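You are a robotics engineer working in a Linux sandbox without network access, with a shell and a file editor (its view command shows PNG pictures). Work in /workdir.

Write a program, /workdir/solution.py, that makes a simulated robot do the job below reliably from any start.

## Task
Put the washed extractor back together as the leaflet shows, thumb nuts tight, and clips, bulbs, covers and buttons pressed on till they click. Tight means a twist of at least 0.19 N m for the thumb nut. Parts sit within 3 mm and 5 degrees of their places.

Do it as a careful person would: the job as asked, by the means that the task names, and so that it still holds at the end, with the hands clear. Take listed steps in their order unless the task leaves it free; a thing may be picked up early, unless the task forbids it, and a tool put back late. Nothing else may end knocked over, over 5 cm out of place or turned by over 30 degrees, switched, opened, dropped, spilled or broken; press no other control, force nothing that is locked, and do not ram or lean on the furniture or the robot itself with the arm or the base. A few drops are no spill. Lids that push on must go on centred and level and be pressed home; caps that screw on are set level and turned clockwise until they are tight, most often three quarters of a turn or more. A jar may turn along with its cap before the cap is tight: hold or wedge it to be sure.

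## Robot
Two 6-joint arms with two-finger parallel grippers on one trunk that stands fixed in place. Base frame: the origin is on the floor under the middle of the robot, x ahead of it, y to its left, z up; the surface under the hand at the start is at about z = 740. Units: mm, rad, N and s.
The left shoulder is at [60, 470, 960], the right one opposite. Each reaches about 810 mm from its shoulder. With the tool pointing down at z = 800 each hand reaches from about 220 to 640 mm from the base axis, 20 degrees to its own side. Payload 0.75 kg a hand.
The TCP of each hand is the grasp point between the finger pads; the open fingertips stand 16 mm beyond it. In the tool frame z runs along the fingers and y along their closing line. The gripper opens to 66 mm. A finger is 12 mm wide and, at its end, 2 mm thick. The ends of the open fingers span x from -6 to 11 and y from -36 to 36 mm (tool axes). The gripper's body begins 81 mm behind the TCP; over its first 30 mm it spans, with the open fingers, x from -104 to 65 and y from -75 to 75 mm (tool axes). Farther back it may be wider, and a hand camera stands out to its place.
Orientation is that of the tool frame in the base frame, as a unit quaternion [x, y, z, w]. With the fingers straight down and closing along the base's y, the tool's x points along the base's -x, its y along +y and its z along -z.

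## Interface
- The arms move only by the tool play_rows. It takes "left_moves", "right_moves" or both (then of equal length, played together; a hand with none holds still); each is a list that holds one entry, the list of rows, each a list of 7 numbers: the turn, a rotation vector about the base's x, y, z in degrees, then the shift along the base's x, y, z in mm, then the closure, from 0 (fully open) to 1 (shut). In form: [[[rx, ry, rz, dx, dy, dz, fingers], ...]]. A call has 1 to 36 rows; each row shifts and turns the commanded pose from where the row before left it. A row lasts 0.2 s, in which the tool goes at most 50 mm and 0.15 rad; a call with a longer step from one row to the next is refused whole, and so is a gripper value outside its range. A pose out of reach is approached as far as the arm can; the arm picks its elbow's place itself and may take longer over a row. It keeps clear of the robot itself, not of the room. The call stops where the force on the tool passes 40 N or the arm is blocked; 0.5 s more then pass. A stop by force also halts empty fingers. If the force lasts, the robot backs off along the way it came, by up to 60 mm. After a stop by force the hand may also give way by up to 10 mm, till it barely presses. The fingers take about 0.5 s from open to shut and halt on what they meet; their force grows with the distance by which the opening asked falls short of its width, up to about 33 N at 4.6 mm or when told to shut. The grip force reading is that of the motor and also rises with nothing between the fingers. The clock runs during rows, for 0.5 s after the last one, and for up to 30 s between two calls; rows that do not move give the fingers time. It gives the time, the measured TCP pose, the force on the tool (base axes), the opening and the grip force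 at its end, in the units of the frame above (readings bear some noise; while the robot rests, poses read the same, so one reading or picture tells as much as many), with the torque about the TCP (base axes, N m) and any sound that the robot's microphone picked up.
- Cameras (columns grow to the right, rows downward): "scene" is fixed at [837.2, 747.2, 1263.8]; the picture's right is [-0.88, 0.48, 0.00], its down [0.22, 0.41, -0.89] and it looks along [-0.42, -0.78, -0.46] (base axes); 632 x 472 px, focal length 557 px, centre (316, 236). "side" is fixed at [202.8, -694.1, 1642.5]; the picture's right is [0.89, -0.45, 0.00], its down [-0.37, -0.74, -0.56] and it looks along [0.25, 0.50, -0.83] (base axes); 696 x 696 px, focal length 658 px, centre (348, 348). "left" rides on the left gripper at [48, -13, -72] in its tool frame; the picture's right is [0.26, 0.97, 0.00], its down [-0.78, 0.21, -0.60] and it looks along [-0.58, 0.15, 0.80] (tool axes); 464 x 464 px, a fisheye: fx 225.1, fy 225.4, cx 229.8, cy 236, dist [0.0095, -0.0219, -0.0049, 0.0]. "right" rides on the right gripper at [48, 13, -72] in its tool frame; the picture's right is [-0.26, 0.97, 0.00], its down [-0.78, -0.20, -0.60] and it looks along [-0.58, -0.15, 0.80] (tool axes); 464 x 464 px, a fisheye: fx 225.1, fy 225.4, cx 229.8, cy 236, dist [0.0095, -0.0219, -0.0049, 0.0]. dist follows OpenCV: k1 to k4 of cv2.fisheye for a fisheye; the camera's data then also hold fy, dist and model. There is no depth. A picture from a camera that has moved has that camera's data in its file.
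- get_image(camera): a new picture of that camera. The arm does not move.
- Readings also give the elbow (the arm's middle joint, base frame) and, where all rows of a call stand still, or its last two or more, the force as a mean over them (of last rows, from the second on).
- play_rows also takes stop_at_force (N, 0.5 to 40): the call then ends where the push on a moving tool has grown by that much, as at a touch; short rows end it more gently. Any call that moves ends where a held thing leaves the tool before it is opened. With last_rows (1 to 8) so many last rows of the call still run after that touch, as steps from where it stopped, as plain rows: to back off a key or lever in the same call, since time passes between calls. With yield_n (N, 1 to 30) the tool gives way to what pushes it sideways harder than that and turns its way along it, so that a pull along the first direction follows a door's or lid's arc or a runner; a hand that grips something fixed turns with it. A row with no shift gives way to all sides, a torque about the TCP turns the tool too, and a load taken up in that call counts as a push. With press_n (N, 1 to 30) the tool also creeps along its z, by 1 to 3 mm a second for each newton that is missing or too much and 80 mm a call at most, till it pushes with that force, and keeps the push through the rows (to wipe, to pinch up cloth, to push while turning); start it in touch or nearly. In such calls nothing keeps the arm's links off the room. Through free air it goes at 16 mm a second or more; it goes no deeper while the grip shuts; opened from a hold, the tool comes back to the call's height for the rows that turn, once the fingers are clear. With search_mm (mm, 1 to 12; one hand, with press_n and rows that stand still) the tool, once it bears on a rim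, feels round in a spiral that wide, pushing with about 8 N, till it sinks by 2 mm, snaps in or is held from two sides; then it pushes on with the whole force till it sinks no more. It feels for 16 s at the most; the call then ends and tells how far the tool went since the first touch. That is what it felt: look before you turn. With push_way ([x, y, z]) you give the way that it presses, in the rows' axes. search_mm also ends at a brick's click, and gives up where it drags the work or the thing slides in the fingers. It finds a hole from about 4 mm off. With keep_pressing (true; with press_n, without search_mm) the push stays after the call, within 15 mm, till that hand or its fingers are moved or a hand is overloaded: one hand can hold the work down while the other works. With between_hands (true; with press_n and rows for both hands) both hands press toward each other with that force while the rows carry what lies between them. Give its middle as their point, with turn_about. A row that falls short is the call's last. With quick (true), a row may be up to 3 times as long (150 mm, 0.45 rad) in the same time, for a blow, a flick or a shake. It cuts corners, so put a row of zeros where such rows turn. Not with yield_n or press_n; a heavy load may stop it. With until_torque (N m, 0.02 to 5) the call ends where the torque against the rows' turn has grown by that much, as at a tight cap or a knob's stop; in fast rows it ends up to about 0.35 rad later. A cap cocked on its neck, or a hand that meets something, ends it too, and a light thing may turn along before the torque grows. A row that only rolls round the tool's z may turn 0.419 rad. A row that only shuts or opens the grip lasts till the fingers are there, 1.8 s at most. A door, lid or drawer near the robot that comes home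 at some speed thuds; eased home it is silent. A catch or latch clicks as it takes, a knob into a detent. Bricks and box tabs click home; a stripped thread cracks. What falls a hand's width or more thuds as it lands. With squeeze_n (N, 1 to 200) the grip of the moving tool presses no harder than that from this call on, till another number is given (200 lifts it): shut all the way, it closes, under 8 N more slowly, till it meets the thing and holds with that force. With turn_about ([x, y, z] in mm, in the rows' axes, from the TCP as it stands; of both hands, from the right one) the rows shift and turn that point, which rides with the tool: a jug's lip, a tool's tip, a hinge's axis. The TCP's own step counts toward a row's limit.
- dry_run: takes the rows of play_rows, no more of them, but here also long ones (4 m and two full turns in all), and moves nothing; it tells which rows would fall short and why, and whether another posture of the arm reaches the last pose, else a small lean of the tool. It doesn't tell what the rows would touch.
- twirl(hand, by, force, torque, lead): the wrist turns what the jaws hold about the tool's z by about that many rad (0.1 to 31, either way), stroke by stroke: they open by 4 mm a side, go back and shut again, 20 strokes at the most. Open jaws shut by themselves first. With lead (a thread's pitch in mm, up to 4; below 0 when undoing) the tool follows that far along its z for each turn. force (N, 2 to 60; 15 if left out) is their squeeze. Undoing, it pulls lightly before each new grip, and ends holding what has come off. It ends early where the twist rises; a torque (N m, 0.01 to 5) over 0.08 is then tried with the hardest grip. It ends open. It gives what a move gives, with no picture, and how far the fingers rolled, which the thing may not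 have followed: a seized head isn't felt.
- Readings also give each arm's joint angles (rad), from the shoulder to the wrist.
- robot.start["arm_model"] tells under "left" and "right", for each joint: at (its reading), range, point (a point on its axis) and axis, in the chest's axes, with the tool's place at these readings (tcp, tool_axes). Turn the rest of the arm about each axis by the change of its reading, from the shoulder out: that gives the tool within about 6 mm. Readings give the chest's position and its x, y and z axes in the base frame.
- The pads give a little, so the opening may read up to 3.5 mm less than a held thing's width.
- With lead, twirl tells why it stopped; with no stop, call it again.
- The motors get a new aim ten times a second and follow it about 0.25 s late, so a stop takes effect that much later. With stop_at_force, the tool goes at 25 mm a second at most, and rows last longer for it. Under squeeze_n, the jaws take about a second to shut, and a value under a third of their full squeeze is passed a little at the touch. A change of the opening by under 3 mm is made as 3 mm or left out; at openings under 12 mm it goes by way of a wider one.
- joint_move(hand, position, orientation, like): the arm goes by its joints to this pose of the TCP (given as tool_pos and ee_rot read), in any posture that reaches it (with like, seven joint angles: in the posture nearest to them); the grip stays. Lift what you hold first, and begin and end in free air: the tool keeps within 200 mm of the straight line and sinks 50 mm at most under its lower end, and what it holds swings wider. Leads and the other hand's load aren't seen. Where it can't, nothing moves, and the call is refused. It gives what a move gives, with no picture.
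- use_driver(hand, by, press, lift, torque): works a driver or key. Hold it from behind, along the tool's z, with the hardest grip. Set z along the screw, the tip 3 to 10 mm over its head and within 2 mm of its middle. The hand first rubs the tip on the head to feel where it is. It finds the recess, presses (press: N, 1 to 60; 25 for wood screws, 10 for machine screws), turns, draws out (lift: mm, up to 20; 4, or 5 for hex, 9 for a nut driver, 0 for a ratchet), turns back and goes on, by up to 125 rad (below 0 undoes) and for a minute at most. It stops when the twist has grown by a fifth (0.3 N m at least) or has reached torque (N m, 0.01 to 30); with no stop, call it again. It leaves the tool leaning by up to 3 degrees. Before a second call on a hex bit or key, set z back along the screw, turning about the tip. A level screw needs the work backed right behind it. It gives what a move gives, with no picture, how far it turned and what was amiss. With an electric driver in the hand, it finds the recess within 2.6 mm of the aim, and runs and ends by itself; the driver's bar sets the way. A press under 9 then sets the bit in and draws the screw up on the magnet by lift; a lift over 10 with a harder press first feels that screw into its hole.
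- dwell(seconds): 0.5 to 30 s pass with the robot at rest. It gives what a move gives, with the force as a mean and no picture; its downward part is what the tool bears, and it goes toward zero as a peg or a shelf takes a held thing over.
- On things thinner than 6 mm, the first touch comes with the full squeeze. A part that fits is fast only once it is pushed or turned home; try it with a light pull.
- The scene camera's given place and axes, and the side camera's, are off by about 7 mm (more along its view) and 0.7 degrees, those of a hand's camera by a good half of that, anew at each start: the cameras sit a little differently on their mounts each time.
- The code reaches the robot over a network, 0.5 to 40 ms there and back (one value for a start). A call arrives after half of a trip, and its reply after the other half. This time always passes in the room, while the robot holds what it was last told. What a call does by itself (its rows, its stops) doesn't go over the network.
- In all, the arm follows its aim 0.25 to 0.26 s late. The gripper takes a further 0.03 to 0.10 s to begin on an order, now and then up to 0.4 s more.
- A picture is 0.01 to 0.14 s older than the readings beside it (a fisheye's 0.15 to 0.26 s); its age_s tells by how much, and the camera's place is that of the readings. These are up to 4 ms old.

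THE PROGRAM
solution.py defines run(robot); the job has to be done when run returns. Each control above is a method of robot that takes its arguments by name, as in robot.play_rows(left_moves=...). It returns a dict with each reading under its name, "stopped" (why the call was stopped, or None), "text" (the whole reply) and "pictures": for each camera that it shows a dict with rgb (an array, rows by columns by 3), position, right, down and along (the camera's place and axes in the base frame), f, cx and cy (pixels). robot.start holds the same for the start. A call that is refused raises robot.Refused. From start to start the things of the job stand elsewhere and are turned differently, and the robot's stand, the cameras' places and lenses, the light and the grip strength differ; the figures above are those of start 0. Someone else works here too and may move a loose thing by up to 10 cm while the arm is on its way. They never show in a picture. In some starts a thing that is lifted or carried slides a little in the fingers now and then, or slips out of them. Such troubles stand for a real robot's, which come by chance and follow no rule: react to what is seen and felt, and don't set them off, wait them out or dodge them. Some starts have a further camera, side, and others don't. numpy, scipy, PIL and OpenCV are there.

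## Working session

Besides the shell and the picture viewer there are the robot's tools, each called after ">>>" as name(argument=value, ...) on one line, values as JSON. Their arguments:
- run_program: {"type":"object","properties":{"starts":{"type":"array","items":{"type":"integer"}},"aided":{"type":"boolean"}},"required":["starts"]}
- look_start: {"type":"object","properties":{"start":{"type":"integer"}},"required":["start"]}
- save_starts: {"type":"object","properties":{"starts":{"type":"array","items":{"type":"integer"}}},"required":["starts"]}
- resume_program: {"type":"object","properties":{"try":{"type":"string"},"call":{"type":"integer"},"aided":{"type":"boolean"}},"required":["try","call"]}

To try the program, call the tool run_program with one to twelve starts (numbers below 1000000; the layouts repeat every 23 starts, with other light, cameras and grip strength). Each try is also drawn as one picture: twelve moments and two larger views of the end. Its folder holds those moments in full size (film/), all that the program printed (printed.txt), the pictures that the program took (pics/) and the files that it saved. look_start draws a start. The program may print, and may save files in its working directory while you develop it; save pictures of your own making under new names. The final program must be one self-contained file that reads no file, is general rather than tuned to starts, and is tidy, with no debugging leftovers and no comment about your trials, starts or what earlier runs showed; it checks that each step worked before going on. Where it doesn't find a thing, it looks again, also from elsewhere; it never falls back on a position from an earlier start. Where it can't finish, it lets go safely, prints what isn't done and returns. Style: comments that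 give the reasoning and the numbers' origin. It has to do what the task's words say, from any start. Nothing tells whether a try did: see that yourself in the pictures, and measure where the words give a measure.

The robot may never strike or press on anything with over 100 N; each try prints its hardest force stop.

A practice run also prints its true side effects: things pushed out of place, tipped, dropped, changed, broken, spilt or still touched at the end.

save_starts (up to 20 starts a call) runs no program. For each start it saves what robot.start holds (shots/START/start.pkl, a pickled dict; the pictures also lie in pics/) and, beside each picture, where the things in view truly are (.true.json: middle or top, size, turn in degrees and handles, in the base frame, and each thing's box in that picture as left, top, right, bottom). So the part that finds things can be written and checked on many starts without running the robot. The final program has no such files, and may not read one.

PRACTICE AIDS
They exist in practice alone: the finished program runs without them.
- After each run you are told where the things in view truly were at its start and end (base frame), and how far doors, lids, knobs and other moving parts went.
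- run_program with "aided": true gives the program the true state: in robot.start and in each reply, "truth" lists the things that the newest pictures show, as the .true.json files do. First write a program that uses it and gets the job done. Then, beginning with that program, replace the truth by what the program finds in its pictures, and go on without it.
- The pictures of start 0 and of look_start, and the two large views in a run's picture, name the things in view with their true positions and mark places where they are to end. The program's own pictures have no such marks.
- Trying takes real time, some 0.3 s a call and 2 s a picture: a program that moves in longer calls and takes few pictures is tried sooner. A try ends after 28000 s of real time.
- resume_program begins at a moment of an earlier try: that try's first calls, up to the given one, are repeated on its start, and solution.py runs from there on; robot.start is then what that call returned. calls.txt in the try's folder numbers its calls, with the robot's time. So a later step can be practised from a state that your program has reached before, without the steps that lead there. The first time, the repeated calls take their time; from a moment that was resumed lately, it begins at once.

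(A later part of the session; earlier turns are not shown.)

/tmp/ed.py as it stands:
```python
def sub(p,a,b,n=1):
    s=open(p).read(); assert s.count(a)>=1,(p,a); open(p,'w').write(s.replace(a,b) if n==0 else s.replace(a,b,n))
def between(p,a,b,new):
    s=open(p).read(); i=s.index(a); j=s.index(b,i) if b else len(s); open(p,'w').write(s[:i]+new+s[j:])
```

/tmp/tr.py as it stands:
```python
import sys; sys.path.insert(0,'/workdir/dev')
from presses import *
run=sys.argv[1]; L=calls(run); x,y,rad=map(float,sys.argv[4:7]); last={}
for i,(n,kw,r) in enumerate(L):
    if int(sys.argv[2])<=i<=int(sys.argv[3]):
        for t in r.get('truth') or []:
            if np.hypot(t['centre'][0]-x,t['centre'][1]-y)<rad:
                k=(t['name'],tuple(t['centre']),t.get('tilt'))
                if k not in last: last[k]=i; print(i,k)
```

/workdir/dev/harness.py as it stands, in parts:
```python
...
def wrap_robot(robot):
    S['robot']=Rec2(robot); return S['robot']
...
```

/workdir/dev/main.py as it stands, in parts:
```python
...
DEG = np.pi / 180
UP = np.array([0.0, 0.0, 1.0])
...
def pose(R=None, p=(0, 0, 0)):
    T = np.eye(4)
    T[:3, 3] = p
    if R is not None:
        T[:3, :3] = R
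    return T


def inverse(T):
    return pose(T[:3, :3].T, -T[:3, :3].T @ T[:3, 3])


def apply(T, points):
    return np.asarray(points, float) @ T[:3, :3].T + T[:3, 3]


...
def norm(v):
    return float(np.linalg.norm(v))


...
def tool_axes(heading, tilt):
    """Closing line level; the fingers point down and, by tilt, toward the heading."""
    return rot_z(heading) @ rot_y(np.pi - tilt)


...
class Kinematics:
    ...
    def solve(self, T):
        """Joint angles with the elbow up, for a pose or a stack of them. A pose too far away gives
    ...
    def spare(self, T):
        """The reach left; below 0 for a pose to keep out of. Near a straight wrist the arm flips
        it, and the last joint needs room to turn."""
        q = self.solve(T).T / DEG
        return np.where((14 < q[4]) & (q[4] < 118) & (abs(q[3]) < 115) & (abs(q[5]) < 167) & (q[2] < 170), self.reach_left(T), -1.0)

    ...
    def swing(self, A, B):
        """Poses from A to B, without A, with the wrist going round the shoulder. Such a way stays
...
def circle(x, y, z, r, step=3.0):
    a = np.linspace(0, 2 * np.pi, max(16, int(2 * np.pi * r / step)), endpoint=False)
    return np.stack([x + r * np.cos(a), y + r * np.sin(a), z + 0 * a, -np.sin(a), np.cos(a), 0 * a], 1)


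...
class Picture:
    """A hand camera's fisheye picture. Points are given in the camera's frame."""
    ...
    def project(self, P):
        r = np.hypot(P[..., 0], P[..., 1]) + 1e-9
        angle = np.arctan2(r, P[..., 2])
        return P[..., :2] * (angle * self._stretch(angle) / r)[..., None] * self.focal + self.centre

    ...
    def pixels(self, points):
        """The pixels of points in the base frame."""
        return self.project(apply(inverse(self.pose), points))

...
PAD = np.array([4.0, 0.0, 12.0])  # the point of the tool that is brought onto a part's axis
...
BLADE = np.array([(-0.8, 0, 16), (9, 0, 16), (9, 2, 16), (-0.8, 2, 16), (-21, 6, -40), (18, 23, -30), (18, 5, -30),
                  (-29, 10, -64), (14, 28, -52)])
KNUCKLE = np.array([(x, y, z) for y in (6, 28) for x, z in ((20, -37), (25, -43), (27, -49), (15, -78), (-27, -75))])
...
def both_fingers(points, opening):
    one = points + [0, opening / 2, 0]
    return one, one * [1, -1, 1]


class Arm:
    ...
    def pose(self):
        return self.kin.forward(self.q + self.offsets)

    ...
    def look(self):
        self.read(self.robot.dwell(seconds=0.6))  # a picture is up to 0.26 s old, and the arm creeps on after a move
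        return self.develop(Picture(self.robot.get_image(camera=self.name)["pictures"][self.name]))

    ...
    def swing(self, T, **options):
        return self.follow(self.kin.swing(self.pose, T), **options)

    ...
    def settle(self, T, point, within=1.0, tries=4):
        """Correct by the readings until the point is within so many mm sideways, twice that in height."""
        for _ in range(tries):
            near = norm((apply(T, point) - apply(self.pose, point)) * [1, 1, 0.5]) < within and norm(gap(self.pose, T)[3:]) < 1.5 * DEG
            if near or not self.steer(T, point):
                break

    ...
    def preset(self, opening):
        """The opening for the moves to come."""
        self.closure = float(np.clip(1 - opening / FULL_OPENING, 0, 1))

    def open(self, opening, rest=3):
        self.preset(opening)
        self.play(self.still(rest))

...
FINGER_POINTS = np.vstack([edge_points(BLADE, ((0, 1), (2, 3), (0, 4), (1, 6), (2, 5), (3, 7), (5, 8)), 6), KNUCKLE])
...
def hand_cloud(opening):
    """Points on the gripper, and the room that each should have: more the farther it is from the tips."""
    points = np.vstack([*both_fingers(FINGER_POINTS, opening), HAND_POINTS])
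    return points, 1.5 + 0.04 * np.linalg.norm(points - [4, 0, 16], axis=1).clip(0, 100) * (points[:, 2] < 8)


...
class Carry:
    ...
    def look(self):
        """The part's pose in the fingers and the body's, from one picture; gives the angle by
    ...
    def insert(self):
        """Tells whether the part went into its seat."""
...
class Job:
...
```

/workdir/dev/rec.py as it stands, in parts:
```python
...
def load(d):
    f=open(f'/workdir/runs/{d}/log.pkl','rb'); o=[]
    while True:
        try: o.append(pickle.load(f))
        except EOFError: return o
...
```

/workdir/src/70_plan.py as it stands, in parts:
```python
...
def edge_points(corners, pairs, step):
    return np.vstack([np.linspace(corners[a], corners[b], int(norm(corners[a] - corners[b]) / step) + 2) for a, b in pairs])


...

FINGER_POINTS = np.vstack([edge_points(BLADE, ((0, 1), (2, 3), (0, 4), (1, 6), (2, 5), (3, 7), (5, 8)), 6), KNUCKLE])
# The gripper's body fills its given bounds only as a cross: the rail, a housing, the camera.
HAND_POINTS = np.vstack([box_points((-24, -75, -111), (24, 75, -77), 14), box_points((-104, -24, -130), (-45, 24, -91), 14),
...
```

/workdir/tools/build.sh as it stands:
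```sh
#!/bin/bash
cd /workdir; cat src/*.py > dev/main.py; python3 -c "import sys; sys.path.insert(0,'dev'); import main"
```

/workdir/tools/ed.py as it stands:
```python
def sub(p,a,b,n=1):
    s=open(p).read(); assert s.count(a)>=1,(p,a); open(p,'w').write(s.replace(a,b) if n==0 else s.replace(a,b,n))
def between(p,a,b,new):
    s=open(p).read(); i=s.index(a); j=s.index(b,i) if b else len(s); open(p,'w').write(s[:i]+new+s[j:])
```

```bash
cd /workdir && cat solution.py; cat dev/harness.py; cat tools/final.py; cat dev/fake.py | head -120
```

```text
from harness import *
def run(robot):
    robot=wrap_robot(robot); job=Job(robot); L,R=job.arms; out=[]
    # the right hand poses, the left camera looks at it from 150 mm
    for arm in job.arms: arm.preset(30)
    c=np.array([400.,-20,960])
    R.swing(pose(tool_axes(60*DEG,0),c))
    L.swing(pose(tool_axes(-70*DEG,62*DEG),(370,150,975)))
    for h in (-30,15,60,105,150,195):
        T=pose(tool_axes(h*DEG,0),c); R.swing(T); R.settle(T,PAD); p=L.look(); out.append((p,R.pose,R.width))
    pickle.dump(out,open('views.pkl','wb'))
"""dev only: notes, overlays, checkpoints"""
import os; os.environ['OPENBLAS_NUM_THREADS']='1'
import sys,pickle,glob,time,traceback,itertools; sys.path.insert(0,'/workdir/dev')
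import main
from main import *
from rec import Rec
cv2.setNumThreads(1); np.set_printoptions(precision=1,suppress=True,linewidth=220)
S=dict(robot=None,f=None,n=0,base=0)
def fmt(v):
    if isinstance(v,np.ndarray):
        if v.shape==(6,): v=v/[1,1,1,DEG,DEG,DEG]
        return '['+' '.join(f'{x:.1f}' for x in v.ravel())+']'
    return f'{v:.2f}' if isinstance(v,(float,np.floating)) else str(v)
def log(*a):
    if not S['f']: S['f']=open('notes.txt','w')
    r=S['robot']; print(f"{r.n+S['base']} t{r.t:.0f}",*a,file=S['f'],flush=True)
def note(arm,picture,tag,part=None,body_pose=None,**kw):
    if 'truth' in kw:
        T=kw.pop('truth'); r=S['robot']
        if r.truth is not None:
            if picture is None: r.get_image(camera=arm.name)
            c=[t for t in r.truth if norm(np.array(t['centre'][:2])-T[:2,3])<14 and (not part or part[0].name.split()[-1] in t['name']) and (part or 'nut' in t['name'])]
            kw['true']=' '.join(f"{t['centre']} y{t.get('yaw')} t{t.get('tilt')}".replace('.0','').replace(', ',',') for t in c)
    log(arm.name[0] if arm else '-',tag,part[0].name if part else '',' '.join(f'{k}={fmt(v)}' for k,v in kw.items()))
    if picture is not None:
        im=cv2.resize(picture.raw[...,::-1],None,fx=2,fy=2,interpolation=cv2.INTER_CUBIC)
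        def dots(P,col):
            if len(P):
                for u in picture.pixels(P[:,:3]): cv2.circle(im,tuple(((u+.5)*2-.5).round().astype(int)),1,col,-1)
        if part and part[1] is not None:
            for E,t in part[0].edges(picture)(part[1]): dots(apply(part[1],E[:,:3]),(0,0,255))
        if body_pose is not None:
            P=apply(body_pose,TOP_EDGES[:,:3]); dots(P[picture.sees(P)],(0,200,0))
        os.makedirs('o',exist_ok=True); cv2.imwrite(f"o/{S['robot'].n+S['base']:04d}_{tag}.jpg",im)
main.note=note; main.print=lambda *a:None
class Rec2(Rec):
    def __getattr__(s,name):
        call=Rec.__getattr__(s,name)
        def c(**kw):
            r=call(**kw)
            if name!='get_image':
                ex=[l for l in r['text'].split('\n') if l.strip() and not l.startswith(('time_s','left_','right_','chest','left joints','right joints','stops so far'))]
                if ex: log('   >',' | '.join(ex).replace('; the commanded pose is now the measured one','').replace(' tool went since the first touch','')[:300])
            return r
        return c
def wrap_robot(robot):
    S['robot']=Rec2(robot); return S['robot']
KINDS={k.name:k for k in COUNTS}
class P(pickle.Pickler):
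    def persistent_id(s,o):
        if isinstance(o,Kind): return ('kind',o.name)
        if isinstance(o,Rec): return ('robot',)
        if isinstance(o,Seat): return ('seat',[x for st in STEPS for x in st].index(o))
class U(pickle.Unpickler):
    def persistent_load(s,i): return KINDS[i[1]] if i[0]=='kind' else S['robot'] if i[0]=='robot' else [x for st in STEPS for x in st][i[1]]
def save(job,tag):
    n=S['robot'].n+S['base']; os.makedirs('ck',exist_ok=True)
    with open(f'ck/{n}.pkl','wb') as f: P(f).dump(job)
    log('== checkpoint',tag)
def restore(run,n):
    S['base']=n; return U(open(f'/workdir/runs/{run}/ck/{n}.pkl','rb')).load()
def full(robot,job=None):
    """the whole job, going on after a step that fails"""
    if job is None:
        robot=wrap_robot(robot); job=Job(robot); job.look_round(); sc=job.scene
        log('survey',len(sc.loose),sc.body[:2,3].round(),[(p.kind.name,p.pose[:2,3].round().tolist(),round(float(p.merit),2)) for p in sc.loose if p.merit<.6],[k.name for k in sc.missing()])
    sc=job.scene; bad=[]
    for seats in job.to_do:
        if not seats: continue
        save(job,seats[0].kind.name)
        try: job.fill(seats)
        except Exception as e:
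            log('FAILED',e if isinstance(e,GiveUp) else traceback.format_exc()); bad.append(str(e)[:60])
            for a in job.arms:
                if a.closure==1: a.open(min(66,a.width+12)); a.line(raised(a.pose,35))
            for s in seats:
                P=[p for p in sc.loose if p.kind is s.kind]
                if P: sc.loose.remove(min(P,key=lambda p:norm(p.pose[:3,3]-(sc.body@s.at(0))[:3,3])))
                sc.fitted.append(Sighting(s.kind,s.at(s.depth),1))
            seats.clear()
    save(job,'end')
    try: job.tidy_up()
    except Exception as e: log('FAILED',traceback.format_exc()); bad.append('back')
    job.stand_clear(job.arms); log('END',bad); print('END',bad)
"""dev/main.py without the notes -> the given file"""
import re,sys,ast
src=open('/workdir/dev/main.py').read()
out=[l for l in src.split('\n') if not re.match(r'\s*note\(',l)]
s='\n'.join(out).rstrip('\n')+'\n'
s=re.sub(r'\n+(# -{60,}\n# \S)',r'\n\n\n\1',s)
s=re.sub(r'\n{4,}','\n\n\n',s)
ast.parse(s); assert 'note(' not in s
open(sys.argv[1],'w').write(s); print(len(s.split('\n')),'lines, longest',max(map(len,s.split('\n'))))
"""kinematic smoke test of the whole job: python3 dev/fake.py LAYOUT..."""
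import sys; sys.path.insert(0,'/workdir/dev')
from harness import *
import harness, types
from plan import scene_of
class Fake:
    Refused=RuntimeError
    def __init__(s,n):
        s.start=pickle.load(open(f'/workdir/shots/{n}/start.pkl','rb')); s.cmd={}; s.w={'left':66,'right':66}; s.t=0; s.grip=20; s.short=0
    def reply(s,text=''):
        r=dict(text=text,stopped=None,time_s=s.t)
        for k,T in s.cmd.items(): r.update({k+'_ee_rot':Rotation.from_matrix(T[:3,:3]).as_quat(),k+'_tool_pos':T[:3,3].copy(),k+'_width':s.w[k],k+'_wrist_force':[0,0,0],k+'_wrist_torque':[0,0,.4],k+'_grip_force':0})
        return r
    def dwell(s,seconds): s.t+=seconds; return s.reply()
    def get_image(s,camera): return dict(pictures={camera:s.start['pictures'][camera]},text='')
    def play_rows(s,**kw):
        k='left' if 'left_moves' in kw else 'right'; rows=kw[k+'_moves'][0]; assert 1<=len(rows)<=36
        for r in rows:
            assert norm(r[:3])*DEG<=.15 and norm(r[3:6])<=50 and 0<=r[6]<=1,r
            T=s.cmd[k]; s.cmd[k]=pose(from_rotvec(np.array(r[:3])*DEG)@T[:3,:3],T[:3,3]+r[3:6]); s.w[k]=s.grip if r[6]==1 else 66*(1-r[6])
            s.short+=s.kin[k].reach_left(s.cmd[k])<-6
        s.t+=.2*len(rows)+.5; return s.reply()
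def fitted(T): return types.SimpleNamespace(pose=T,support=1.,count=200)
main.fit_resting=lambda p,k,T,*a,**kw:Sighting(k,T,1.)
main.fit_held=lambda p,k,T,*a:fitted(T)
main.fit_body=lambda p,T,*a:fitted(T)
main.Fit=lambda p,T,*a,**kw:fitted(T)
real=harness.note; main.note=lambda arm,picture,*a,**kw:real(arm,None,*a,**kw)
close=Carry.close_on
def close_on(s,*a): F.grip=s.move.pick.width; close(s,*a)
Carry.close_on=close_on
def press(s,force): s.sounds+='heard: snap'
Arm.press=press
Arm.look=lambda s:(s.read(s.robot.dwell(seconds=.6)),types.SimpleNamespace(tool=s.pose,pose=s.pose@s.mount))[1]
for n in sys.argv[1:]:
    os.makedirs(f'/tmp/fake{n}',exist_ok=True); os.chdir(f'/tmp/fake{n}'); S['f']=None; t=time.time()
    F=Fake(n); arms,sc=scene_of(n); robot=wrap_robot(F); job=Job(robot); F.kin={a.name:a.kin for a in arms}
    for a,b in zip(job.arms,arms):
        a.kin,a.parking=b.kin,b.parking; F.cmd[a.name]=a.parking; a.dead_band=lambda:np.zeros(6); a.command=a.kin.forward
    for a in job.arms: a.read(F.reply())
    job.scene=sc; job.home=sc.body[:3,3]; harness.save=lambda *a:None; print(n,end=' '); full(robot,job); print(f'   sim {F.t:.0f} cpu {time.time()-t:.0f} short {F.short}',flush=True)
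    L=open('notes.txt').read().split('\n'); import re; o=[]; n=0
    for l in L:
        if ' SLIDE' in l: o.append('SLIDE'+re.sub(r'\.\d','',l.split('shift=')[1]))
        m=re.search(r'(\w) MOVE (.*) at=.*tilts=\[(\S+) (\S+)\] cost=(\S+) to=(\S+)',l)
        if m:
            n+=1
            if float(m[4])>33 and not 'bulb' in m[2] or float(m[5])>190 and m[6]=='seat': o.append(f"{m[2][:5]}:{m[1]}{float(m[3]):.0f}/{float(m[4]):.0f}{'' if m[6]=='seat' else '>'}c{float(m[5]):.0f}")
        m=re.search(r'SWEEP +tilt=(\S+) by=(\S+)',l)
        if m and float(m[1])>30: o.append(f'sweep{m[1]}/{float(m[2]):.0f}')
    print('  ',n,'moves',' '.join(o),flush=True)
```

```bash
cd /workdir && sed -i 's/L.swing(pose(tool_axes(-70\*DEG,62\*DEG),(370,150,975)))/L.swing(pose(tool_axes(-82*DEG,62*DEG),(380,95,975)))/' solution.py && python3 - <<'E'
import sys,pickle; sys.path.insert(0,'dev')
from harness import *
class R: start=pickle.load(open('shots/0/start.pkl','rb'))
L,Rr=Arm(R,'left'),Arm(R,'right')
T=pose(tool_axes(-82*DEG,62*DEG),(380,95,975)); print(L.kin.spare(T),np.degrees(L.kin.solve(T)))
cam=T@L.mount; print(cam[:3,3],cam[:3,2])
c=np.array([400.,-20,960])
for h in (-30,15,60,105,150,195):
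    S_=pose(tool_axes(h*DEG,0),c); A=apply(T,hand_cloud(30)[0]); B=apply(S_,hand_cloud(30)[0])
    print(h,Rr.kin.spare(S_),np.linalg.norm(A[:,None]-B[None],axis=2).min(), Picture(R.start['pictures']['left']).project(apply(inverse(cam),apply(S_,[[0,0,16],[0,0,-80]]))).round().tolist())
E
```

```text
173.8476545986291 [  34.1   10.6  115.2   86.9   41.  -113.4]
[355.3 179.4 966.7] [ 0.3 -0.9  0.1]
-30 4.562124024331297 62.94385469091604 [[226.0, 179.0], [204.0, 279.0]]
15 4.562124024331297 64.58013340925118 [[226.0, 179.0], [204.0, 279.0]]
60 4.562124024331297 60.42329344848077 [[226.0, 179.0], [204.0, 279.0]]
105 4.562124024331297 46.4543420204882 [[226.0, 179.0], [204.0, 279.0]]
150 4.562124024331297 68.2957484959241 [[226.0, 179.0], [204.0, 279.0]]
195 4.562124024331297 63.92045992757716 [[226.0, 179.0], [204.0, 279.0]]
```

```bash
cd /workdir && cat > solution.py <<'E'
from harness import *
def run(robot):
    robot=wrap_robot(robot); job=Job(robot); L,R=job.arms; out=[]
    R.preset(40); L.preset(66)
    c=np.array([375.,-40,950])
    R.swing(pose(tool_axes(60*DEG,0),c))
    L.swing(pose(tool_axes(-88*DEG,60*DEG),(375,65,975)))
    for h in (0,45,90,135,180,-45):
        T=pose(tool_axes(h*DEG,0),c); R.swing(T); R.settle(T,PAD); p=L.look(); out.append((p,R.pose,R.width))
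    pickle.dump(out,open('views.pkl','wb'))
E
python3 - <<'E'
import sys,pickle; sys.path.insert(0,'dev')
from harness import *
class R: start=pickle.load(open('shots/0/start.pkl','rb'))
L,Rr=Arm(R,'left'),Arm(R,'right')
T=pose(tool_axes(-88*DEG,60*DEG),(375,65,975)); print(L.kin.spare(T),np.degrees(L.kin.solve(T)))
cam=T@L.mount
c=np.array([375.,-40,950])
for h in (0,45,90,135,180,-45):
    S_=pose(tool_axes(h*DEG,0),c); A=apply(T,hand_cloud(66)[0]); B=apply(S_,hand_cloud(40)[0])
    print(h,Rr.kin.spare(S_),np.linalg.norm(A[:,None]-B[None],axis=2).min(), Picture(R.start['pictures']['left']).project(apply(inverse(cam),apply(S_,[[0,0,16],[0,0,-80]]))).round().tolist())
E
```

```text
161.85500402444006 [  36.9   14.5  107.8   79.    43.4 -106.8]
0 37.09282242164568 47.530893956495646 [[221.0, 169.0], [197.0, 276.0]]
45 37.09282242164568 51.84621258736924 [[221.0, 169.0], [197.0, 276.0]]
90 37.09282242164568 38.658340925983566 [[221.0, 169.0], [197.0, 276.0]]
135 37.09282242164568 49.27995281668266 [[221.0, 169.0], [197.0, 276.0]]
180 37.09282242164568 49.81933741703608 [[221.0, 169.0], [197.0, 276.0]]
-45 37.09282242164568 49.800812597787015 [[221.0, 169.0], [197.0, 276.0]]
```

>>> run_program(starts=[0], aided=true)

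```text
start 0: the program crashed; ended at 0 s after 0 calls; force stops 0; side effects: none; picture: runs/018_start0/film.png
truly, at the start (base frame, mm): countertop extractor middle [480.0, -145.0, 773.0], turned -91.0 degrees; fan impeller middle [352.0, 250.0, 758.0], turned -90.0 degrees; fan guard middle [387.0, -522.0, 754.0], turned -90.0 degrees; charcoal filter middle [570.0, 250.0, 755.0], turned -90.0 degrees; grease filter middle [570.0, 135.0, 755.0], turned -90.0 degrees; charcoal filter middle [570.0, -410.0, 755.0], turned -90.0 degrees; grease filter middle [570.0, -525.0, 755.0], turned -90.0 degrees; grease cup middle [462.0, 260.0, 760.0], turned -90.0 degrees; thumb nut middle [470.0, 160.0, 751.0], turned -90.0 degrees; thumb nut middle [470.0, -435.0, 751.0], turned -90.0 degrees; thumb nut middle [390.0, -427.0, 751.0], turned -140.0 degrees; filter clip middle [378.0, 376.0, 749.0], turned 174.0 degrees; plug-in bulb middle [516.0, 370.0, 748.0], turned 169.0 degrees; lamp cover middle [349.0, 96.0, 761.0], turned 105.0 degrees; filter clip middle [268.0, -407.0, 749.0], turned 112.0 degrees; plug-in bulb middle [286.0, -337.0, 748.0], turned -28.0 degrees
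truly, at the end (base frame, mm): countertop extractor middle [480.0, -145.0, 773.0], turned -91.0 degrees; fan impeller middle [352.0, 250.0, 758.0], turned -90.0 degrees; fan guard middle [387.0, -522.0, 754.0], turned -90.0 degrees; charcoal filter middle [570.0, 250.0, 755.0], turned -90.0 degrees; grease filter middle [570.0, 135.0, 755.0], turned -90.0 degrees; charcoal filter middle [570.0, -410.0, 755.0], turned -90.0 degrees; grease filter middle [570.0, -525.0, 755.0], turned -90.0 degrees; grease cup middle [462.0, 260.0, 760.0], turned -90.0 degrees; thumb nut middle [470.0, 160.0, 751.0], turned -90.0 degrees; thumb nut middle [470.0, -435.0, 751.0], turned -90.0 degrees; thumb nut middle [390.0, -427.0, 751.0], turned -140.0 degrees; filter clip middle [378.0, 376.0, 749.0], turned 174.0 degrees; plug-in bulb middle [516.0, 370.0, 748.0], turned 169.0 degrees; lamp cover middle [349.0, 96.0, 761.0], turned 105.0 degrees; filter clip middle [268.0, -407.0, 749.0], turned 112.0 degrees; plug-in bulb middle [286.0, -337.0, 748.0], turned -28.0 degrees
Traceback (most recent call last):
  File "solution.py", line 1, in <module>
    from harness import *
ModuleNotFoundError: No module named 'harness'
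```

```bash
cd /workdir && cat /tmp/solution_full.py; cp /tmp/solution_full.py dev/solution_full.py; sed -i "1i import sys; sys.path.insert(0,'/workdir/dev')" solution.py; head -3 solution.py
```

```text
import sys; sys.path.insert(0,'/workdir/dev')
from harness import *
def run(robot): full(robot)
import sys; sys.path.insert(0,'/workdir/dev')
from harness import *
def run(robot):
```

>>> run_program(starts=[0], aided=true)

```text
start 0: the program ran to its end; ended at 45 s after 35 calls; force stops 0; side effects: none; picture: runs/019_start0/film.png
truly, at the start (base frame, mm): countertop extractor middle [480.0, -145.0, 773.0], turned -91.0 degrees; fan impeller middle [352.0, 250.0, 758.0], turned -90.0 degrees; fan guard middle [387.0, -522.0, 754.0], turned -90.0 degrees; charcoal filter middle [570.0, 250.0, 755.0], turned -90.0 degrees; grease filter middle [570.0, 135.0, 755.0], turned -90.0 degrees; charcoal filter middle [570.0, -410.0, 755.0], turned -90.0 degrees; grease filter middle [570.0, -525.0, 755.0], turned -90.0 degrees; grease cup middle [462.0, 260.0, 760.0], turned -90.0 degrees; thumb nut middle [470.0, 160.0, 751.0], turned -90.0 degrees; thumb nut middle [470.0, -435.0, 751.0], turned -90.0 degrees; thumb nut middle [390.0, -427.0, 751.0], turned -140.0 degrees; filter clip middle [378.0, 376.0, 749.0], turned 174.0 degrees; plug-in bulb middle [516.0, 370.0, 748.0], turned 169.0 degrees; lamp cover middle [349.0, 96.0, 761.0], turned 105.0 degrees; filter clip middle [268.0, -407.0, 749.0], turned 112.0 degrees; plug-in bulb middle [286.0, -337.0, 748.0], turned -28.0 degrees
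truly, at the end (base frame, mm): countertop extractor middle [480.0, -145.0, 773.0], turned -91.0 degrees; fan impeller middle [352.0, 250.0, 758.0], turned -90.0 degrees; fan guard middle [387.0, -522.0, 754.0], turned -90.0 degrees; charcoal filter middle [570.0, 250.0, 755.0], turned -90.0 degrees; grease filter middle [570.0, 135.0, 755.0], turned -90.0 degrees; charcoal filter middle [570.0, -410.0, 755.0], turned -90.0 degrees; grease filter middle [570.0, -525.0, 755.0], turned -90.0 degrees; grease cup middle [462.0, 260.0, 760.0], turned -90.0 degrees; thumb nut middle [470.0, 160.0, 751.0], turned -90.0 degrees; thumb nut middle [470.0, -435.0, 751.0], turned -90.0 degrees; thumb nut middle [390.0, -427.0, 751.0], turned -140.0 degrees; filter clip middle [378.0, 376.0, 749.0], turned 174.0 degrees; plug-in bulb middle [516.0, 370.0, 748.0], turned 169.0 degrees; lamp cover middle [349.0, 96.0, 761.0], turned 105.0 degrees; filter clip middle [268.0, -407.0, 749.0], turned 112.0 degrees; plug-in bulb middle [286.0, -337.0, 748.0], turned -28.0 degrees
```

```bash
cd /workdir && cat > /tmp/fv.py <<'E'
import sys; sys.path.insert(0,'/workdir/dev')
from harness import *
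V=pickle.load(open('runs/019_start0/views.pkl','rb')); tiles=[]
for p,T,w in V:
    # virtual upright pinhole view of the right hand
    eye=p.pose[:3,3]; aim=apply(T,(0,0,-35)); z=(aim-eye)/norm(aim-eye); x=np.cross(z,UP); x/=norm(x); y=np.cross(z,x); d=norm(aim-eye)
    u,v=np.meshgrid(np.arange(-75,75,0.375),np.arange(-70,70,0.375)); P=aim+u[...,None]*x+v[...,None]*y
    im=cv2.remap(p.raw,p.pixels(P).astype(np.float32),None,cv2.INTER_CUBIC); im=(255*(im/255.)**0.6).astype(np.uint8)[...,::-1].copy()
    Q=apply(T,np.vstack(both_fingers(FINGER_POINTS,w)))-eye; s=d/(Q@z)
    for a,b in zip((Q@x*s+75)/.375,(Q@y*s+70)/.375): cv2.circle(im,(int(a),int(b)),1,(0,0,255),-1)
    tiles.append(im)
cv2.imwrite('v/m1.png',np.vstack([np.hstack(tiles[:3]),np.hstack(tiles[3:])]))
E
python3 /tmp/fv.py
```

```text
(no output)
```

View /workdir/v/m1.png

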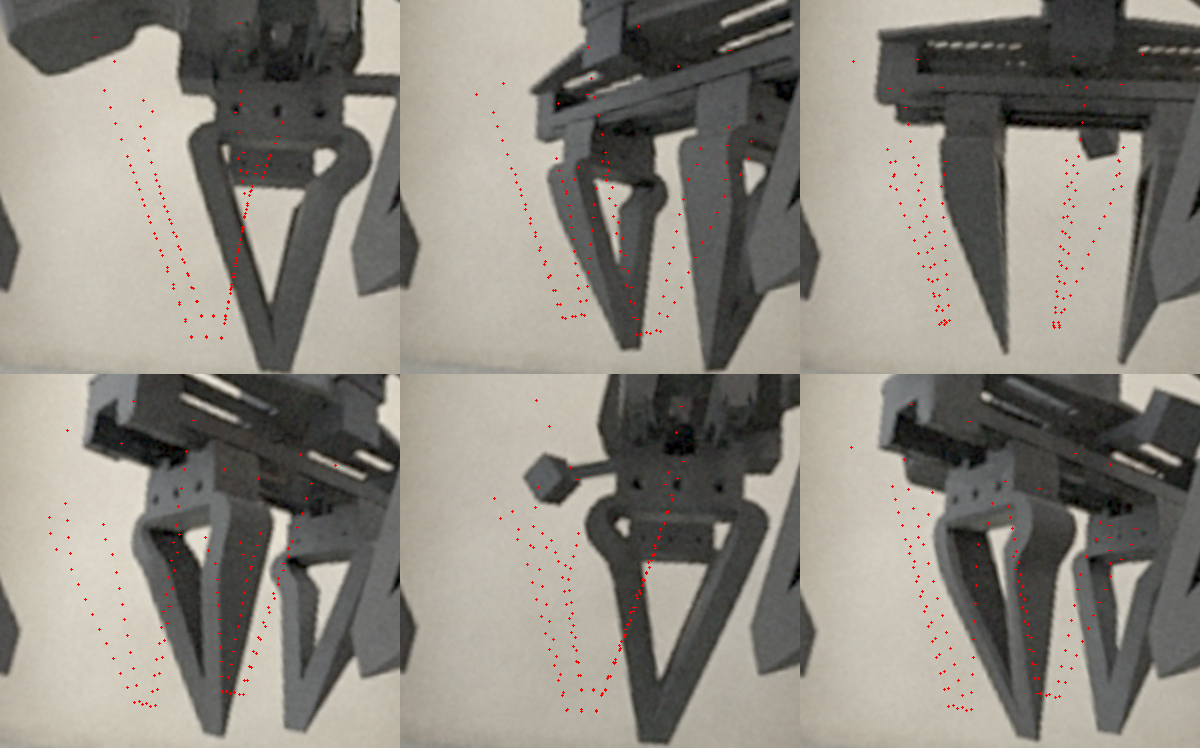

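```bash
cd /workdir && cp dev/solution_full.py solution.py && cat dev/touch.py | head -30; cat dev/plan.py | head -40; python3 - <<'E'
import sys,pickle; sys.path.insert(0,'dev')
from harness import *
V=pickle.load(open('runs/019_start0/views.pkl','rb')); print([w for _,_,w in V])
E
grep -n "missed=[5-9]\|missed=[1-9][0-9]" runs/017_start*/notes.txt | cut -c1-150
```

```text
"""touch.py RUN:call:arm ... nearest hand points to the (true) body and parts at that call"""
import sys; sys.path.insert(0,'/workdir/dev')
from presses import *
for spec in sys.argv[1:]:
    run,n,s=spec.split(':'); n=int(n); L=calls(run)
    cks=sorted(int(os.path.basename(f)[:-4]) for f in glob.glob(f'/workdir/runs/{run}/ck/*.pkl')); job=restore(run,max(c for c in cks if c<=n)); sc=job.scene
    a=[a for a in job.arms if a.name[0]==s][0]; a.read(L[n][2]); T=a.pose
    tb=[t for i in range(n-6,n+1) for t in L[i][2].get('truth') or [] if 'extractor' in t['name']][-1]
    body=pose(rot_z(tb['yaw']*DEG),[*tb['centre'][:2],792.3]); body=sc.body if norm(sc.body[:2,3]-body[:2,3])<6 else body
    P,w=hand_cloud(round(a.width)); W=apply(T,P); d=distance(BODY,apply(inverse(body),W)); i=d.argsort()[:3]
    # the body's edge against the tool frame
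    E=apply(inverse(T),apply(body,rectangle(0,0,0,*BODY_HALF,2)[:,:3])); j=np.linalg.norm(E[:,None]-P[None],axis=2).min(1).argmin()
    print(spec,f'tilt {tilt_of(T):.0f} w {a.width:.0f} F',fmt(T[:3,:3].T@a.force),'body:',[(P[k].round().astype(int).tolist(),round(d[k],1)) for k in i[:2]],'edge at',fmt(E[j]),'outward',round(abs(E[j,1])-a.width/2,1))
    o=[(distance(k.solids,apply(inverse(S),W)),k.name) for k,S in sc.parts()]; o=sorted((round(d.min(),1),k,P[d.argmin()].round().astype(int).tolist()) for d,k in o)[:2]; print('     ',o)
import sys; sys.path.insert(0,'/workdir/dev')
from harness import *
def scene_of(n):
    job=U(open(f'/workdir/data/scenes/{n}.pkl','rb')).load() if str(n).isdigit() else restore(n,min(int(os.path.basename(f)[:-4]) for f in glob.glob(f'/workdir/runs/{n}/ck/*.pkl')))
    g=job.scene.ground
    if not hasattr(g,'front'):
        c=np.vstack([apply(T,TRAY.rim(0)[:,:3]) for T in g.trays]); g.front=max(g.grid[0,np.argmax(np.isfinite(g.floor[np.abs(g.grid[:,0,1])<450]).mean(0)>0.5),0],c[:,0].min()-35)
        g.floor[(g.floor==TABLE)&((g.grid[...,0]<g.front+10)|(g.grid[...,1]<c[:,1].min())|(g.grid[...,1]>c[:,1].max()))]=np.nan
    return job.arms,job.scene
def d(m):
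    f=lambda T:str(round(tilt_of(T)))
    return f"{m.arm.name[0]}{f(m.pick.tool)}"+(f"/{f(m.place.tool)}" if f(m.pick.tool)!=f(m.place.tool) else '')+(f'^{m.place.lift}' if m.place.lift else '')+(f'~{m.pick.askew/DEG:.0f}' if m.pick.askew else '')+(f'!{m.pick.cost:.0f}' if m.pick.cost>110 else '')+(f'!!{m.place.cost:.0f}' if m.place.cost>(170 if m.seat else 130) else '')
def hard(m): return abs(tilt_of(m.place.tool))>33 or m.pick.cost>110 or m.place.cost>170
if __name__=='__main__':
  for n in sys.argv[1:]:
    arms,sc=scene_of(n); t=time.time(); out=[]; home=sc.body; moves=0
    for step in STEPS:
        seats=list(step); k=0
        while seats:
            kind=seats[0].kind; c=choose(sc,arms,seats); k+=1
            if not c or c[1].cost>200:
                r=make_room(sc,arms,seats,cost_of(c and c[1]))
                if r and k<12: out.append(f'room({kind.name[:4]} {cost_of(c and c[1]):.0f}) '+r[0].kind.name[:4]+' '+d(r[1])); r[0].pose=r[1].goal; moves+=1; continue
            if k<6 and (not c or c[1].pick.cost>110) and any(f.kind is GUARD for f in sc.fitted):
                p=c[0] if c else [p for p in sc.loose if p.kind is kind][0]; sh=way_to_pull(sc,arms,p)
                if sh is not None:
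                    poses=lane(sc.body,sh); B=in_lane(sc.loose,poses); g=grip_in_place(sc,arms,GUARD,poses,STEPS[2][0]); out.append(f'PULL{sh[:2].round().tolist()} {g and d(g)}')
                    for b in B:
                        m=put_aside(sc,arms,b,[(BODY,T) for T in poses]); out.append('aside '+b.kind.name[:4]+' '+(d(m) if m else 'FAIL')); moves+=1
                        if m: b.pose=m.goal
                    sc.body=poses[-1]; continue
            if not c or k>14:
                Q=[p for p in sc.loose if p.kind is kind]
                out.append(kind.name[:5]+f' FAIL{[p.pose[:2,3].round().tolist() for p in Q]}')
                for p,s in zip(Q,seats): sc.loose.remove(p); sc.fitted.append(Sighting(kind,s.at(s.depth),1))
                break
            p,m=c; s=m.seat; moves+=1
            if not s:
                if hard(m) or kind is BULB: out.append(kind.name[:4]+' '+d(m)+'>'+('L' if is_lying(m.goal) else '')+('B' if m.goal[2,3]>770 else ''))
                p.pose=m.goal; continue
[40.0, 40.0, 40.0, 40.0, 40.0, 40.0]
runs/017_start70/notes.txt:649:1357 t1906 l grip  off=[5.8 -3.3 -6.2 0.5 1.0 -0.4] missed=9.31 width=43.00 want=28.80
runs/017_start74/notes.txt:500:1077 t1634 l grip  off=[6.5 1.2 -6.2 -0.4 1.1 -0.1] missed=9.27 width=21.90 want=8
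runs/017_start74/notes.txt:505:1091 t1656 l grip  off=[6.2 -4.5 -7.1 1.3 0.5 0.0] missed=10.63 width=52.80 want=39
runs/017_start74/notes.txt:510:1104 t1675 l grip  off=[-2.2 3.7 -6.8 0.3 -0.0 0.1] missed=8.05 width=52.80 want=39
runs/017_start74/notes.txt:614:1293 t1909 r grip  off=[0.1 5.1 -1.4 -0.0 0.1 -0.5] missed=5.27 width=28.10 want=16.20
runs/017_start74/notes.txt:623:1305 t1925 r grip  off=[-3.9 2.9 -5.7 -0.3 -0.5 -0.4] missed=7.56 width=34.60 want=16.20
runs/017_start84/notes.txt:657:1392 t1905 l grip  off=[15.0 1.8 -19.2 0.4 1.1 2.1] missed=24.65 width=22.70 want=16.20
runs/017_start84/notes.txt:713:1497 t2052 r grip  off=[3.1 3.5 -2.6 0.5 0.7 0.5] missed=5.46 width=30.10 want=16.20
runs/017_start90/notes.txt:475:1034 t1534 r grip  off=[2.9 2.0 -4.2 0.9 0.8 0.2] missed=5.53 width=29.40 want=15.60
runs/017_start90/notes.txt:615:1291 t1874 r grip  off=[-1.0 6.3 -1.1 -0.1 -0.3 -0.5] missed=6.50 width=32.10 want=20
runs/017_start91/notes.txt:279:681 t1024 r grip  off=[-2.1 6.1 -4.9 -0.1 -0.1 -0.2] missed=8.16 width=34.10 want=20
```

```bash
cd /workdir && python3 - <<'E'
import sys; sys.path.insert(0,'tools')
from ed import *
sub('src/70_plan.py','''FINGER_POINTS = np.vstack([edge_points(BLADE, ((0, 1), (2, 3), (0, 4), (1, 6), (2, 5), (3, 7), (5, 8)), 6), KNUCKLE])
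''','''# A finger is a wedge. The side that its own camera can't see is as thick as the other one.
FAR_SIDE = np.array([(-0.8, 0, 16), (-0.8, 2, 16), (-23, 5, -30), (-22, 20, -30), (-31, 9, -62), (-31, 24, -62)])
FINGER_POINTS = np.vstack([edge_points(BLADE, ((0, 1), (2, 3), (1, 6), (2, 5), (5, 8)), 6), KNUCKLE,
                           edge_points(FAR_SIDE, ((0, 2), (1, 3), (2, 3), (2, 4), (3, 5)), 6)])
''')
E
bash tools/build.sh; python3 dev/touch.py 017_start70:1357:l 017_start74:1077:l 017_start74:1091:l 017_start74:1104:l 017_start74:1293:r 017_start74:1305:r 017_start84:1392:l 017_start84:1497:r 017_start90:1034:r 017_start90:1291:r 017_start91:681:r 2>&1 | cut -c1-200
```

```text
017_start70:1357:l tilt -21 w 43 F [6.5 -1.2 -16.0] body: [([-24, 42, -35], np.float64(1.0)), ([-25, 43, -41], np.float64(1.4))] edge at [-24.5 41.7 -38.9] outward 20.2
      [(np.float64(3.6), 'bulb', [-1, 22, 16]), (np.float64(25.4), 'grease filter', [-26, 44, -46])]
017_start74:1077:l tilt -21 w 22 F [1.4 -1.7 -21.1] body: [([-24, 75, -77], np.float64(141.5)), ([-12, 75, -77], np.float64(143.8))] edge at [-48.1 208.5 -36.7] outward 197.6
      [(np.float64(9.1), 'charcoal filter', [-1, -13, 16]), (np.float64(63.1), 'grease filter', [-10, 21, -4])]
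017_start74:1091:l tilt -20 w 53 F [9.2 -2.3 -18.1] body: [([66, 25, -77], np.float64(196.0)), ([56, 25, -68], np.float64(197.3))] edge at [204.1 63.9 57.1] outward 37.5
      [(np.float64(1.8), 'charcoal filter', [-3, 30, 11]), (np.float64(67.2), 'grease filter', [9, 28, 16])]
017_start74:1104:l tilt 15 w 53 F [-4.1 2.1 -19.3] body: [([-104, -24, -91], np.float64(169.1)), ([-104, -12, -91], np.float64(171.0))] edge at [-207.5 -48.2 40.9] outward 21.8
      [(np.float64(-1.6), 'charcoal filter', [-1, -28, 16]), (np.float64(75.7), 'grease filter', [-1, -26, 16])]
017_start74:1293:r tilt -0 w 28 F [22.2 9.8 -21.1] body: [([-22, -34, -30], np.float64(-0.5)), ([-22, -34, -30], np.float64(-0.5))] edge at [-21.8 -33.5 -34.6] outward 19.5
      [(np.float64(2.4), 'bulb', [-3, -15, 11]), (np.float64(38.8), 'thumb nut', [-24, -75, -77])]
017_start74:1305:r tilt 46 w 35 F [-1.1 -2.2 -3.4] body: [([-1, -20, 16], np.float64(22.9)), ([-1, -20, 16], np.float64(22.9))] edge at [-44.6 -22.1 5.0] outward 4.8
      [(np.float64(7.9), 'bulb', [10, -18, 10]), (np.float64(26.3), 'lamp cover', [16, -36, -20])]
017_start84:1392:l tilt -31 w 23 F [2.4 4.9 -5.0] body: [([-20, -30, -25], np.float64(-1.1)), ([-23, -22, -30], np.float64(1.3))] edge at [-23.3 -22.5 -29.0] outward 11.1
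      [(np.float64(13.2), 'bulb', [-1, -12, 16]), (np.float64(34.0), 'lamp cover', [9, -14, 16])]
017_start84:1497:r tilt -36 w 30 F [5.5 2.4 -3.8] body: [([-24, -61, -77], np.float64(16.2)), ([-24, -75, -77], np.float64(16.4))] edge at [-33.8 -60.3 -64.1] outward 45.3
      [(np.float64(4.2), 'bulb', [4, -15, 16]), (np.float64(14.8), 'grease filter', [-69, -24, -91])]
017_start90:1034:r tilt -11 w 29 F [0.8 -0.2 -12.0] body: [([-20, -32, -25], np.float64(-0.2)), ([-22, -30, -30], np.float64(1.9))] edge at [-22.4 -29.2 -28.1] outward 14.5
      [(np.float64(6.4), 'clip', [-1, 14, 16]), (np.float64(24.4), 'grease filter', [-24, -35, -35])]
017_start90:1291:r tilt 0 w 32 F [8.7 8.5 -11.4] body: [([-22, -36, -30], np.float64(5.7)), ([-22, -36, -30], np.float64(5.7))] edge at [-24.8 -40.8 -29.0] outward 24.8
      [(np.float64(-0.2), 'red button', [4, -16, 16]), (np.float64(27.5), 'lamp cover', [-104, -12, -91])]
017_start91:681:r tilt 0 w 34 F [18.8 10.2 -25.4] body: [([-20, -35, -25], np.float64(0.0)), ([-17, -33, -20], np.float64(2.9))] edge at [-19.9 -34.8 -25.5] outward 17.8
      [(np.float64(3.2), 'green button', [9, -17, 16]), (np.float64(79.3), 'lamp cover', [-104, 24, -91])]
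```

```bash
cd /workdir && cat tools/ev.sh; awk '$1>=985 && $1<=1135' runs/017_start74/notes.txt | grep -v " body " | cut -c1-170 | awk 'NR<=200' | grep -v "lower" | head -70
```

```text
#!/bin/bash
# ev.sh RUN from to : compact notes between call numbers
awk -v a=$2 -v b=$3 '$1+0>=a && $1+0<=b && $1 ~ /^[0-9]+$/' /workdir/runs/$1/notes.txt | grep -v -e checkpoint | sed 's/stopped in row \([0-9]*\) ([a-z]* hand): it sank.*/sank/; s/ force=.*//; s/-0\.0\b/0/g; s/\.0\b//g; s/  */ /g; s/ thumb / /; s/ filter//' | cut -d' ' -f1,3- | awk '{ if ($3=="lower") {printf "%s", (l? "":$1" lower") substr($0,index($0,"at=")+3); l=1} else {if(l) print ""; l=0; print substr($0,1,200)} }'
987 t1487 l sight charcoal filter held=0.65 slid=[4.3 -0.0 0.3 0.1 0.8 -0.0] w=6.80
993 t1510    > left hand out of reach, approached as far as the arm can: row 5 (row 5: joint 2 at its end (1 is at the shoulder); short by 0.0 mm and 0.0 rad) | the left:
994 t1511 l searched  at=[0.6 -1.0 -16.7]
998 t1514 l sight charcoal filter held=0.67 slid=[0.8 0.4 -5.1 -0.1 0.6 0.2] w=6.80
1005 t1521 l sight charcoal filter held=0.38 slid=[0.8 -0.7 -0.3 0.0 0.3 0.0] w=6.80
1011 t1527 l offered  at=[0.6 1.0 7.0] bias=[0.0 0.0 0.0]
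1016 t1532 l sight charcoal filter held=0.47 slid=[1.4 -1.0 -0.8 0.0 -0.2 0.2] w=6.80
1020 t1552    > left hand out of reach, approached as far as the arm can: row 5 (row 5: joint 2 at its end (1 is at the shoulder); short by 0.0 mm and 0.0 rad) | the left
1021 t1553 l searched  at=[-0.7 -2.1 -11.6]
1025 t1557 l sight charcoal filter held=0.55 slid=[4.7 0.1 5.7 -0.1 2.0 -0.6] w=6.80
1032 t1564 l sight charcoal filter held=0.40 slid=[0.7 -0.1 0.3 -0.0 1.7 -0.3] w=6.80
1034 t1566 l offered  at=[-0.5 0.3 3.5] bias=[0.0 0.0 0.0]
1037 t1568 l sight charcoal filter held=0.53 slid=[3.5 0.8 4.9 -0.1 -0.9 -0.1] w=6.80
1042 t1590    > the left: [-0.8, 2.3, -0.4]
1043 t1591 l searched  at=[-1.6 0.3 -22.7]
1047 t1595 l sight charcoal filter held=0.44 slid=[-0.7 -0.6 -10.9 0.0 1.3 -0.5] w=6.80
1054 t1602 l sight charcoal filter held=0.42 slid=[12.2 0.4 -0.3 0.0 -14.6 -0.0] w=6.80
1057 t1607 l sight charcoal filter held=0.38 slid=[7.0 0.1 0.2 0.0 -8.0 1.0] w=6.80
1061 t1613 l rest  off=[3.0 -0.6 4.5 0.2 0.8 -0.1] lean=[0.0 0.0 0.0]
1063 t1616 - SETBACK  why=the charcoal filter doesn't go in
1063 t1616 l MOVE charcoal filter at=[577.5 290.0 746.2] tilts=[-20.1 -20.0] cost=120.05 to=seat
1066 t1624 l find charcoal filter merit=0.59 moved=[1.4 -54.0 -4.5 0.1 -0.2 1.0]
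1066 t1624 - SETBACK  why=the charcoal filter has moved
1066 t1624 l MOVE charcoal filter at=[631.5 290.4 741.8] tilts=[-20.0 -20.0] cost=122.47 to=seat
1069 t1627 l find charcoal filter merit=0.64 moved=[0.4 3.0 -0.2 0.0 -0.0 0.1]
1073 t1630 l find charcoal filter merit=0.61 moved=[0.8 -2.1 0.0 0.0 -0.1 -0.3]
1077 t1634 l grip  off=[6.5 1.2 -6.2 -0.4 1.1 -0.1] missed=9.27 width=21.90 want=8
1079 t1636 - SETBACK  why=no good grip on the charcoal filter
1079 t1636 l MOVE charcoal filter at=[630.6 291.6 741.6] tilts=[-19.9 -20.0] cost=167.38 to=seat
1083 t1648 l find charcoal filter merit=0.78 moved=[-3.7 4.6 1.5 0.0 -0.0 -1.8]
1087 t1652 l find charcoal filter merit=0.65 moved=[-0.3 -6.7 -0.5 -0.0 -0.0 0.1]
1091 t1656 l grip  off=[6.2 -4.5 -7.1 1.3 0.5 0.0] missed=10.63 width=52.80 want=39
1093 t1658 - SETBACK  why=no good grip on the charcoal filter
1093 t1658 l MOVE charcoal filter at=[632.7 287.4 742.6] tilts=[14.8 15.0] cost=170.42 to=seat
1096 t1667 l find charcoal filter merit=0.55 moved=[4.6 9.3 0.8 0.0 0.1 1.2]
1100 t1671 l find charcoal filter merit=0.44 moved=[0.7 5.3 0.3 -0.1 -0.0 -0.8]
1104 t1675 l grip  off=[-2.2 3.7 -6.8 0.3 -0.0 0.1] missed=8.05 width=52.80 want=39
1106 t1678 - SETBACK  why=no good grip on the charcoal filter
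1106 t1678 l MOVE charcoal filter at=[618.2 293.0 743.7] tilts=[-20.0 -20.0] cost=179.99 to=seat
1109 t1684 l find charcoal filter merit=0.13 moved=[3.0 -7.4 0.2 -0.0 0.0 -2.2]
1109 t1684 - SETBACK  why=the charcoal filter isn't where it was
1112 t1692 - search charcoal filter found=[('charcoal filter', [694.0, 266.0, 741.0], 0.78)]
1112 t1692 l MOVE charcoal filter at=[693.8 265.7 741.5] tilts=[26.8 27.0] cost=176.52 to=seat
1115 t1696 l find charcoal filter merit=0.95 moved=[-0.2 0.4 1.2 -0.0 0.1 0.0]
1119 t1700 l find charcoal filter merit=0.96 moved=[0.2 0.1 0.7 0.0 -0.0 0.0]
1124 t1705 l grip  off=[1.7 0.8 0.5 -1.0 0.1 0.6] missed=1.59 width=39.00 want=39
1128 t1712 l sight charcoal filter held=0.61 slid=[-0.1 0.2 0.7 0.7 -0.1 -0.6] w=39.00
1131 t1715 l sight charcoal filter held=0.61 slid=[-0.1 0.1 -0.0 0.2 0.1 0.0] w=39.00
1134 t1718 l offered  at=[0.6 -0.4 2.5] bias=[0.0 0.0 0.0]
```

```bash
cd /workdir && bash tools/ev.sh 017_start74 925 1000 | grep -v " body" | cut -c1-170; ls runs/017_start74/o | awk -F_ '$1>=940 && $1<=1112' | tr '\n' ' '; python3 /tmp/tr.py 017_start74 930 1115 600 280 130 | tail -22 | cut -c1-170
```

```text
927 r sight charcoal held=0.67 slid=[0.2 -0.2 -0.5 -0.1 0.4 -0.2] w=6.80
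930 r sight charcoal held=0.60 slid=[0 0 0 -0.1 0.1 0] w=6.80
935 r offered at=[-0.4 0.3 3.5] bias=[0 0 0]
936 lower[-0.2 -0.5 -1.7][-0.4 0 -6.5]
939 r sight charcoal held=0.72 slid=[2.2 -0.2 -1.2 -0.3 -1.7 0.3] w=6.80
940 lower[0.3 -0.8 -10.2][0.2 -0.8 -15.6][-0.4 -0.7 -25.5][-1 -0.3 -31][-1 -0.3 -31]
946 r sight charcoal held=0.72 slid=[-0.4 0.1 0.4 -0.3 0.4 0.3] w=6.80
950 r inspect charcoal at=[-1.3 -0.4 2.2] want=-32.50 sup=0.79 n=121 true=[483,-216,771] y-91 t0
950 l MOVE charcoal at=[585.8 290.1 744.6] tilts=[15 15] cost=112.92 to=seat
954 l find charcoal merit=1.00 moved=[0.4 6.8 0.5 -0.1 0 -0.1]
957 l find charcoal merit=0.96 moved=[0.1 -0.6 1.1 0 0 0.1]
962 l grip off=[-1.8 -0.9 -0.2 0.3 -0.4 -0.1] missed=1.33 width=6.80 want=8
966 l sight charcoal held=0.65 slid=[0.1 0.3 0.1 0 0.3 0] w=6.80
969 l sight charcoal held=0.69 slid=[-0.3 -0.6 -0.5 -0.3 0.8 -0.3] w=6.80
970 l offered at=[0.1 -0.2 2.6] bias=[0 0 0]
971 lower[-1.9 0.4 -4.5]
973 l sight charcoal held=0.87 slid=[1.7 0.4 -5.9 -0.1 -1.9 0.2] w=6.80
977 l sight charcoal held=0.60 slid=[4.1 0.1 3.6 0 -1.7 0.1] w=6.80
983 l offered at=[1.6 1.3 2.9] bias=[0 0 0]
984 lower[0.8 0.3 2.1][1.7 2.2 1.3]
987 l sight charcoal held=0.65 slid=[4.3 0 0.3 0.1 0.8 0] w=6.80
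988 lower[1.9 -1.8 -4.2][1.4 1.1 -7.2][1.2 0.5 -8.5][0.2 -0.8 -16][1 -0.4 -16.4]
993 > left hand out of reach, approached as far as the arm can: row 5 (row 5: joint 2 at its end (1 is at the shoulder); short by 0 mm and 0 rad) | the left: [-0.2, -0.4,
994 l searched at=[0.6 -1 -16.7]
995 lower[1.2 -0.2 -17][1.4 0.4 -17.1]
998 l sight charcoal held=0.67 slid=[0.8 0.4 -5.1 -0.1 0.6 0.2] w=6.80
0946_sight.jpg 0950_inspect.jpg 0954_find.jpg 0957_find.jpg 0966_sight.jpg 0969_sight.jpg 0973_sight.jpg 0977_sight.jpg 0987_sight.jpg 0998_sight.jpg 1005_sight.jpg 1016_sight.jpg 1025_sight.jpg 1032_sight.jpg 1037_sight.jpg 1047_sight.jpg 1054_sight.jpg 1057_sight.jpg 1066_find.jpg 1069_find.jpg 1073_find.jpg 1083_find.jpg 1087_find.jpg 1096_find.jpg 1100_find.jpg 1109_find.jpg 1112_search.jpg 963 ('charcoal filter', (576.0, 291.0, 776.0), 1)
1055 ('charcoal filter', (587.0, 291.0, 792.0), 21)
1056 ('charcoal filter', (586.0, 291.0, 791.0), 21)
1058 ('charcoal filter', (612.0, 291.0, 793.0), 20)
1059 ('charcoal filter', (618.0, 290.0, 796.0), 20)
1060 ('charcoal filter', (619.0, 289.0, 790.0), 21)
1061 ('charcoal filter', (615.0, 289.0, 783.0), 20)
1062 ('charcoal filter', (623.0, 289.0, 761.0), 6)
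1074 ('charcoal filter', (628.0, 287.0, 761.0), 6)
1075 ('charcoal filter', (631.0, 286.0, 761.0), 7)
1076 ('charcoal filter', (632.0, 286.0, 761.0), 7)
1079 ('charcoal filter', (625.0, 288.0, 761.0), 6)
1088 ('charcoal filter', (632.0, 286.0, 762.0), 1)
1089 ('charcoal filter', (633.0, 286.0, 762.0), 1)
1089 ('grease filter', (576.0, 175.0, 755.0), 0)
1090 ('charcoal filter', (634.0, 286.0, 762.0), 1)
1093 ('charcoal filter', (617.0, 295.0, 760.0), 5)
1101 ('charcoal filter', (619.0, 294.0, 762.0), 0)
1102 ('charcoal filter', (620.0, 294.0, 762.0), 0)
1106 ('charcoal filter', (608.0, 299.0, 760.0), 5)
1107 ('charcoal filter', (625.0, 289.0, 824.0), 35)
1110 ('charcoal filter', (691.0, 265.0, 751.0), 0)
```

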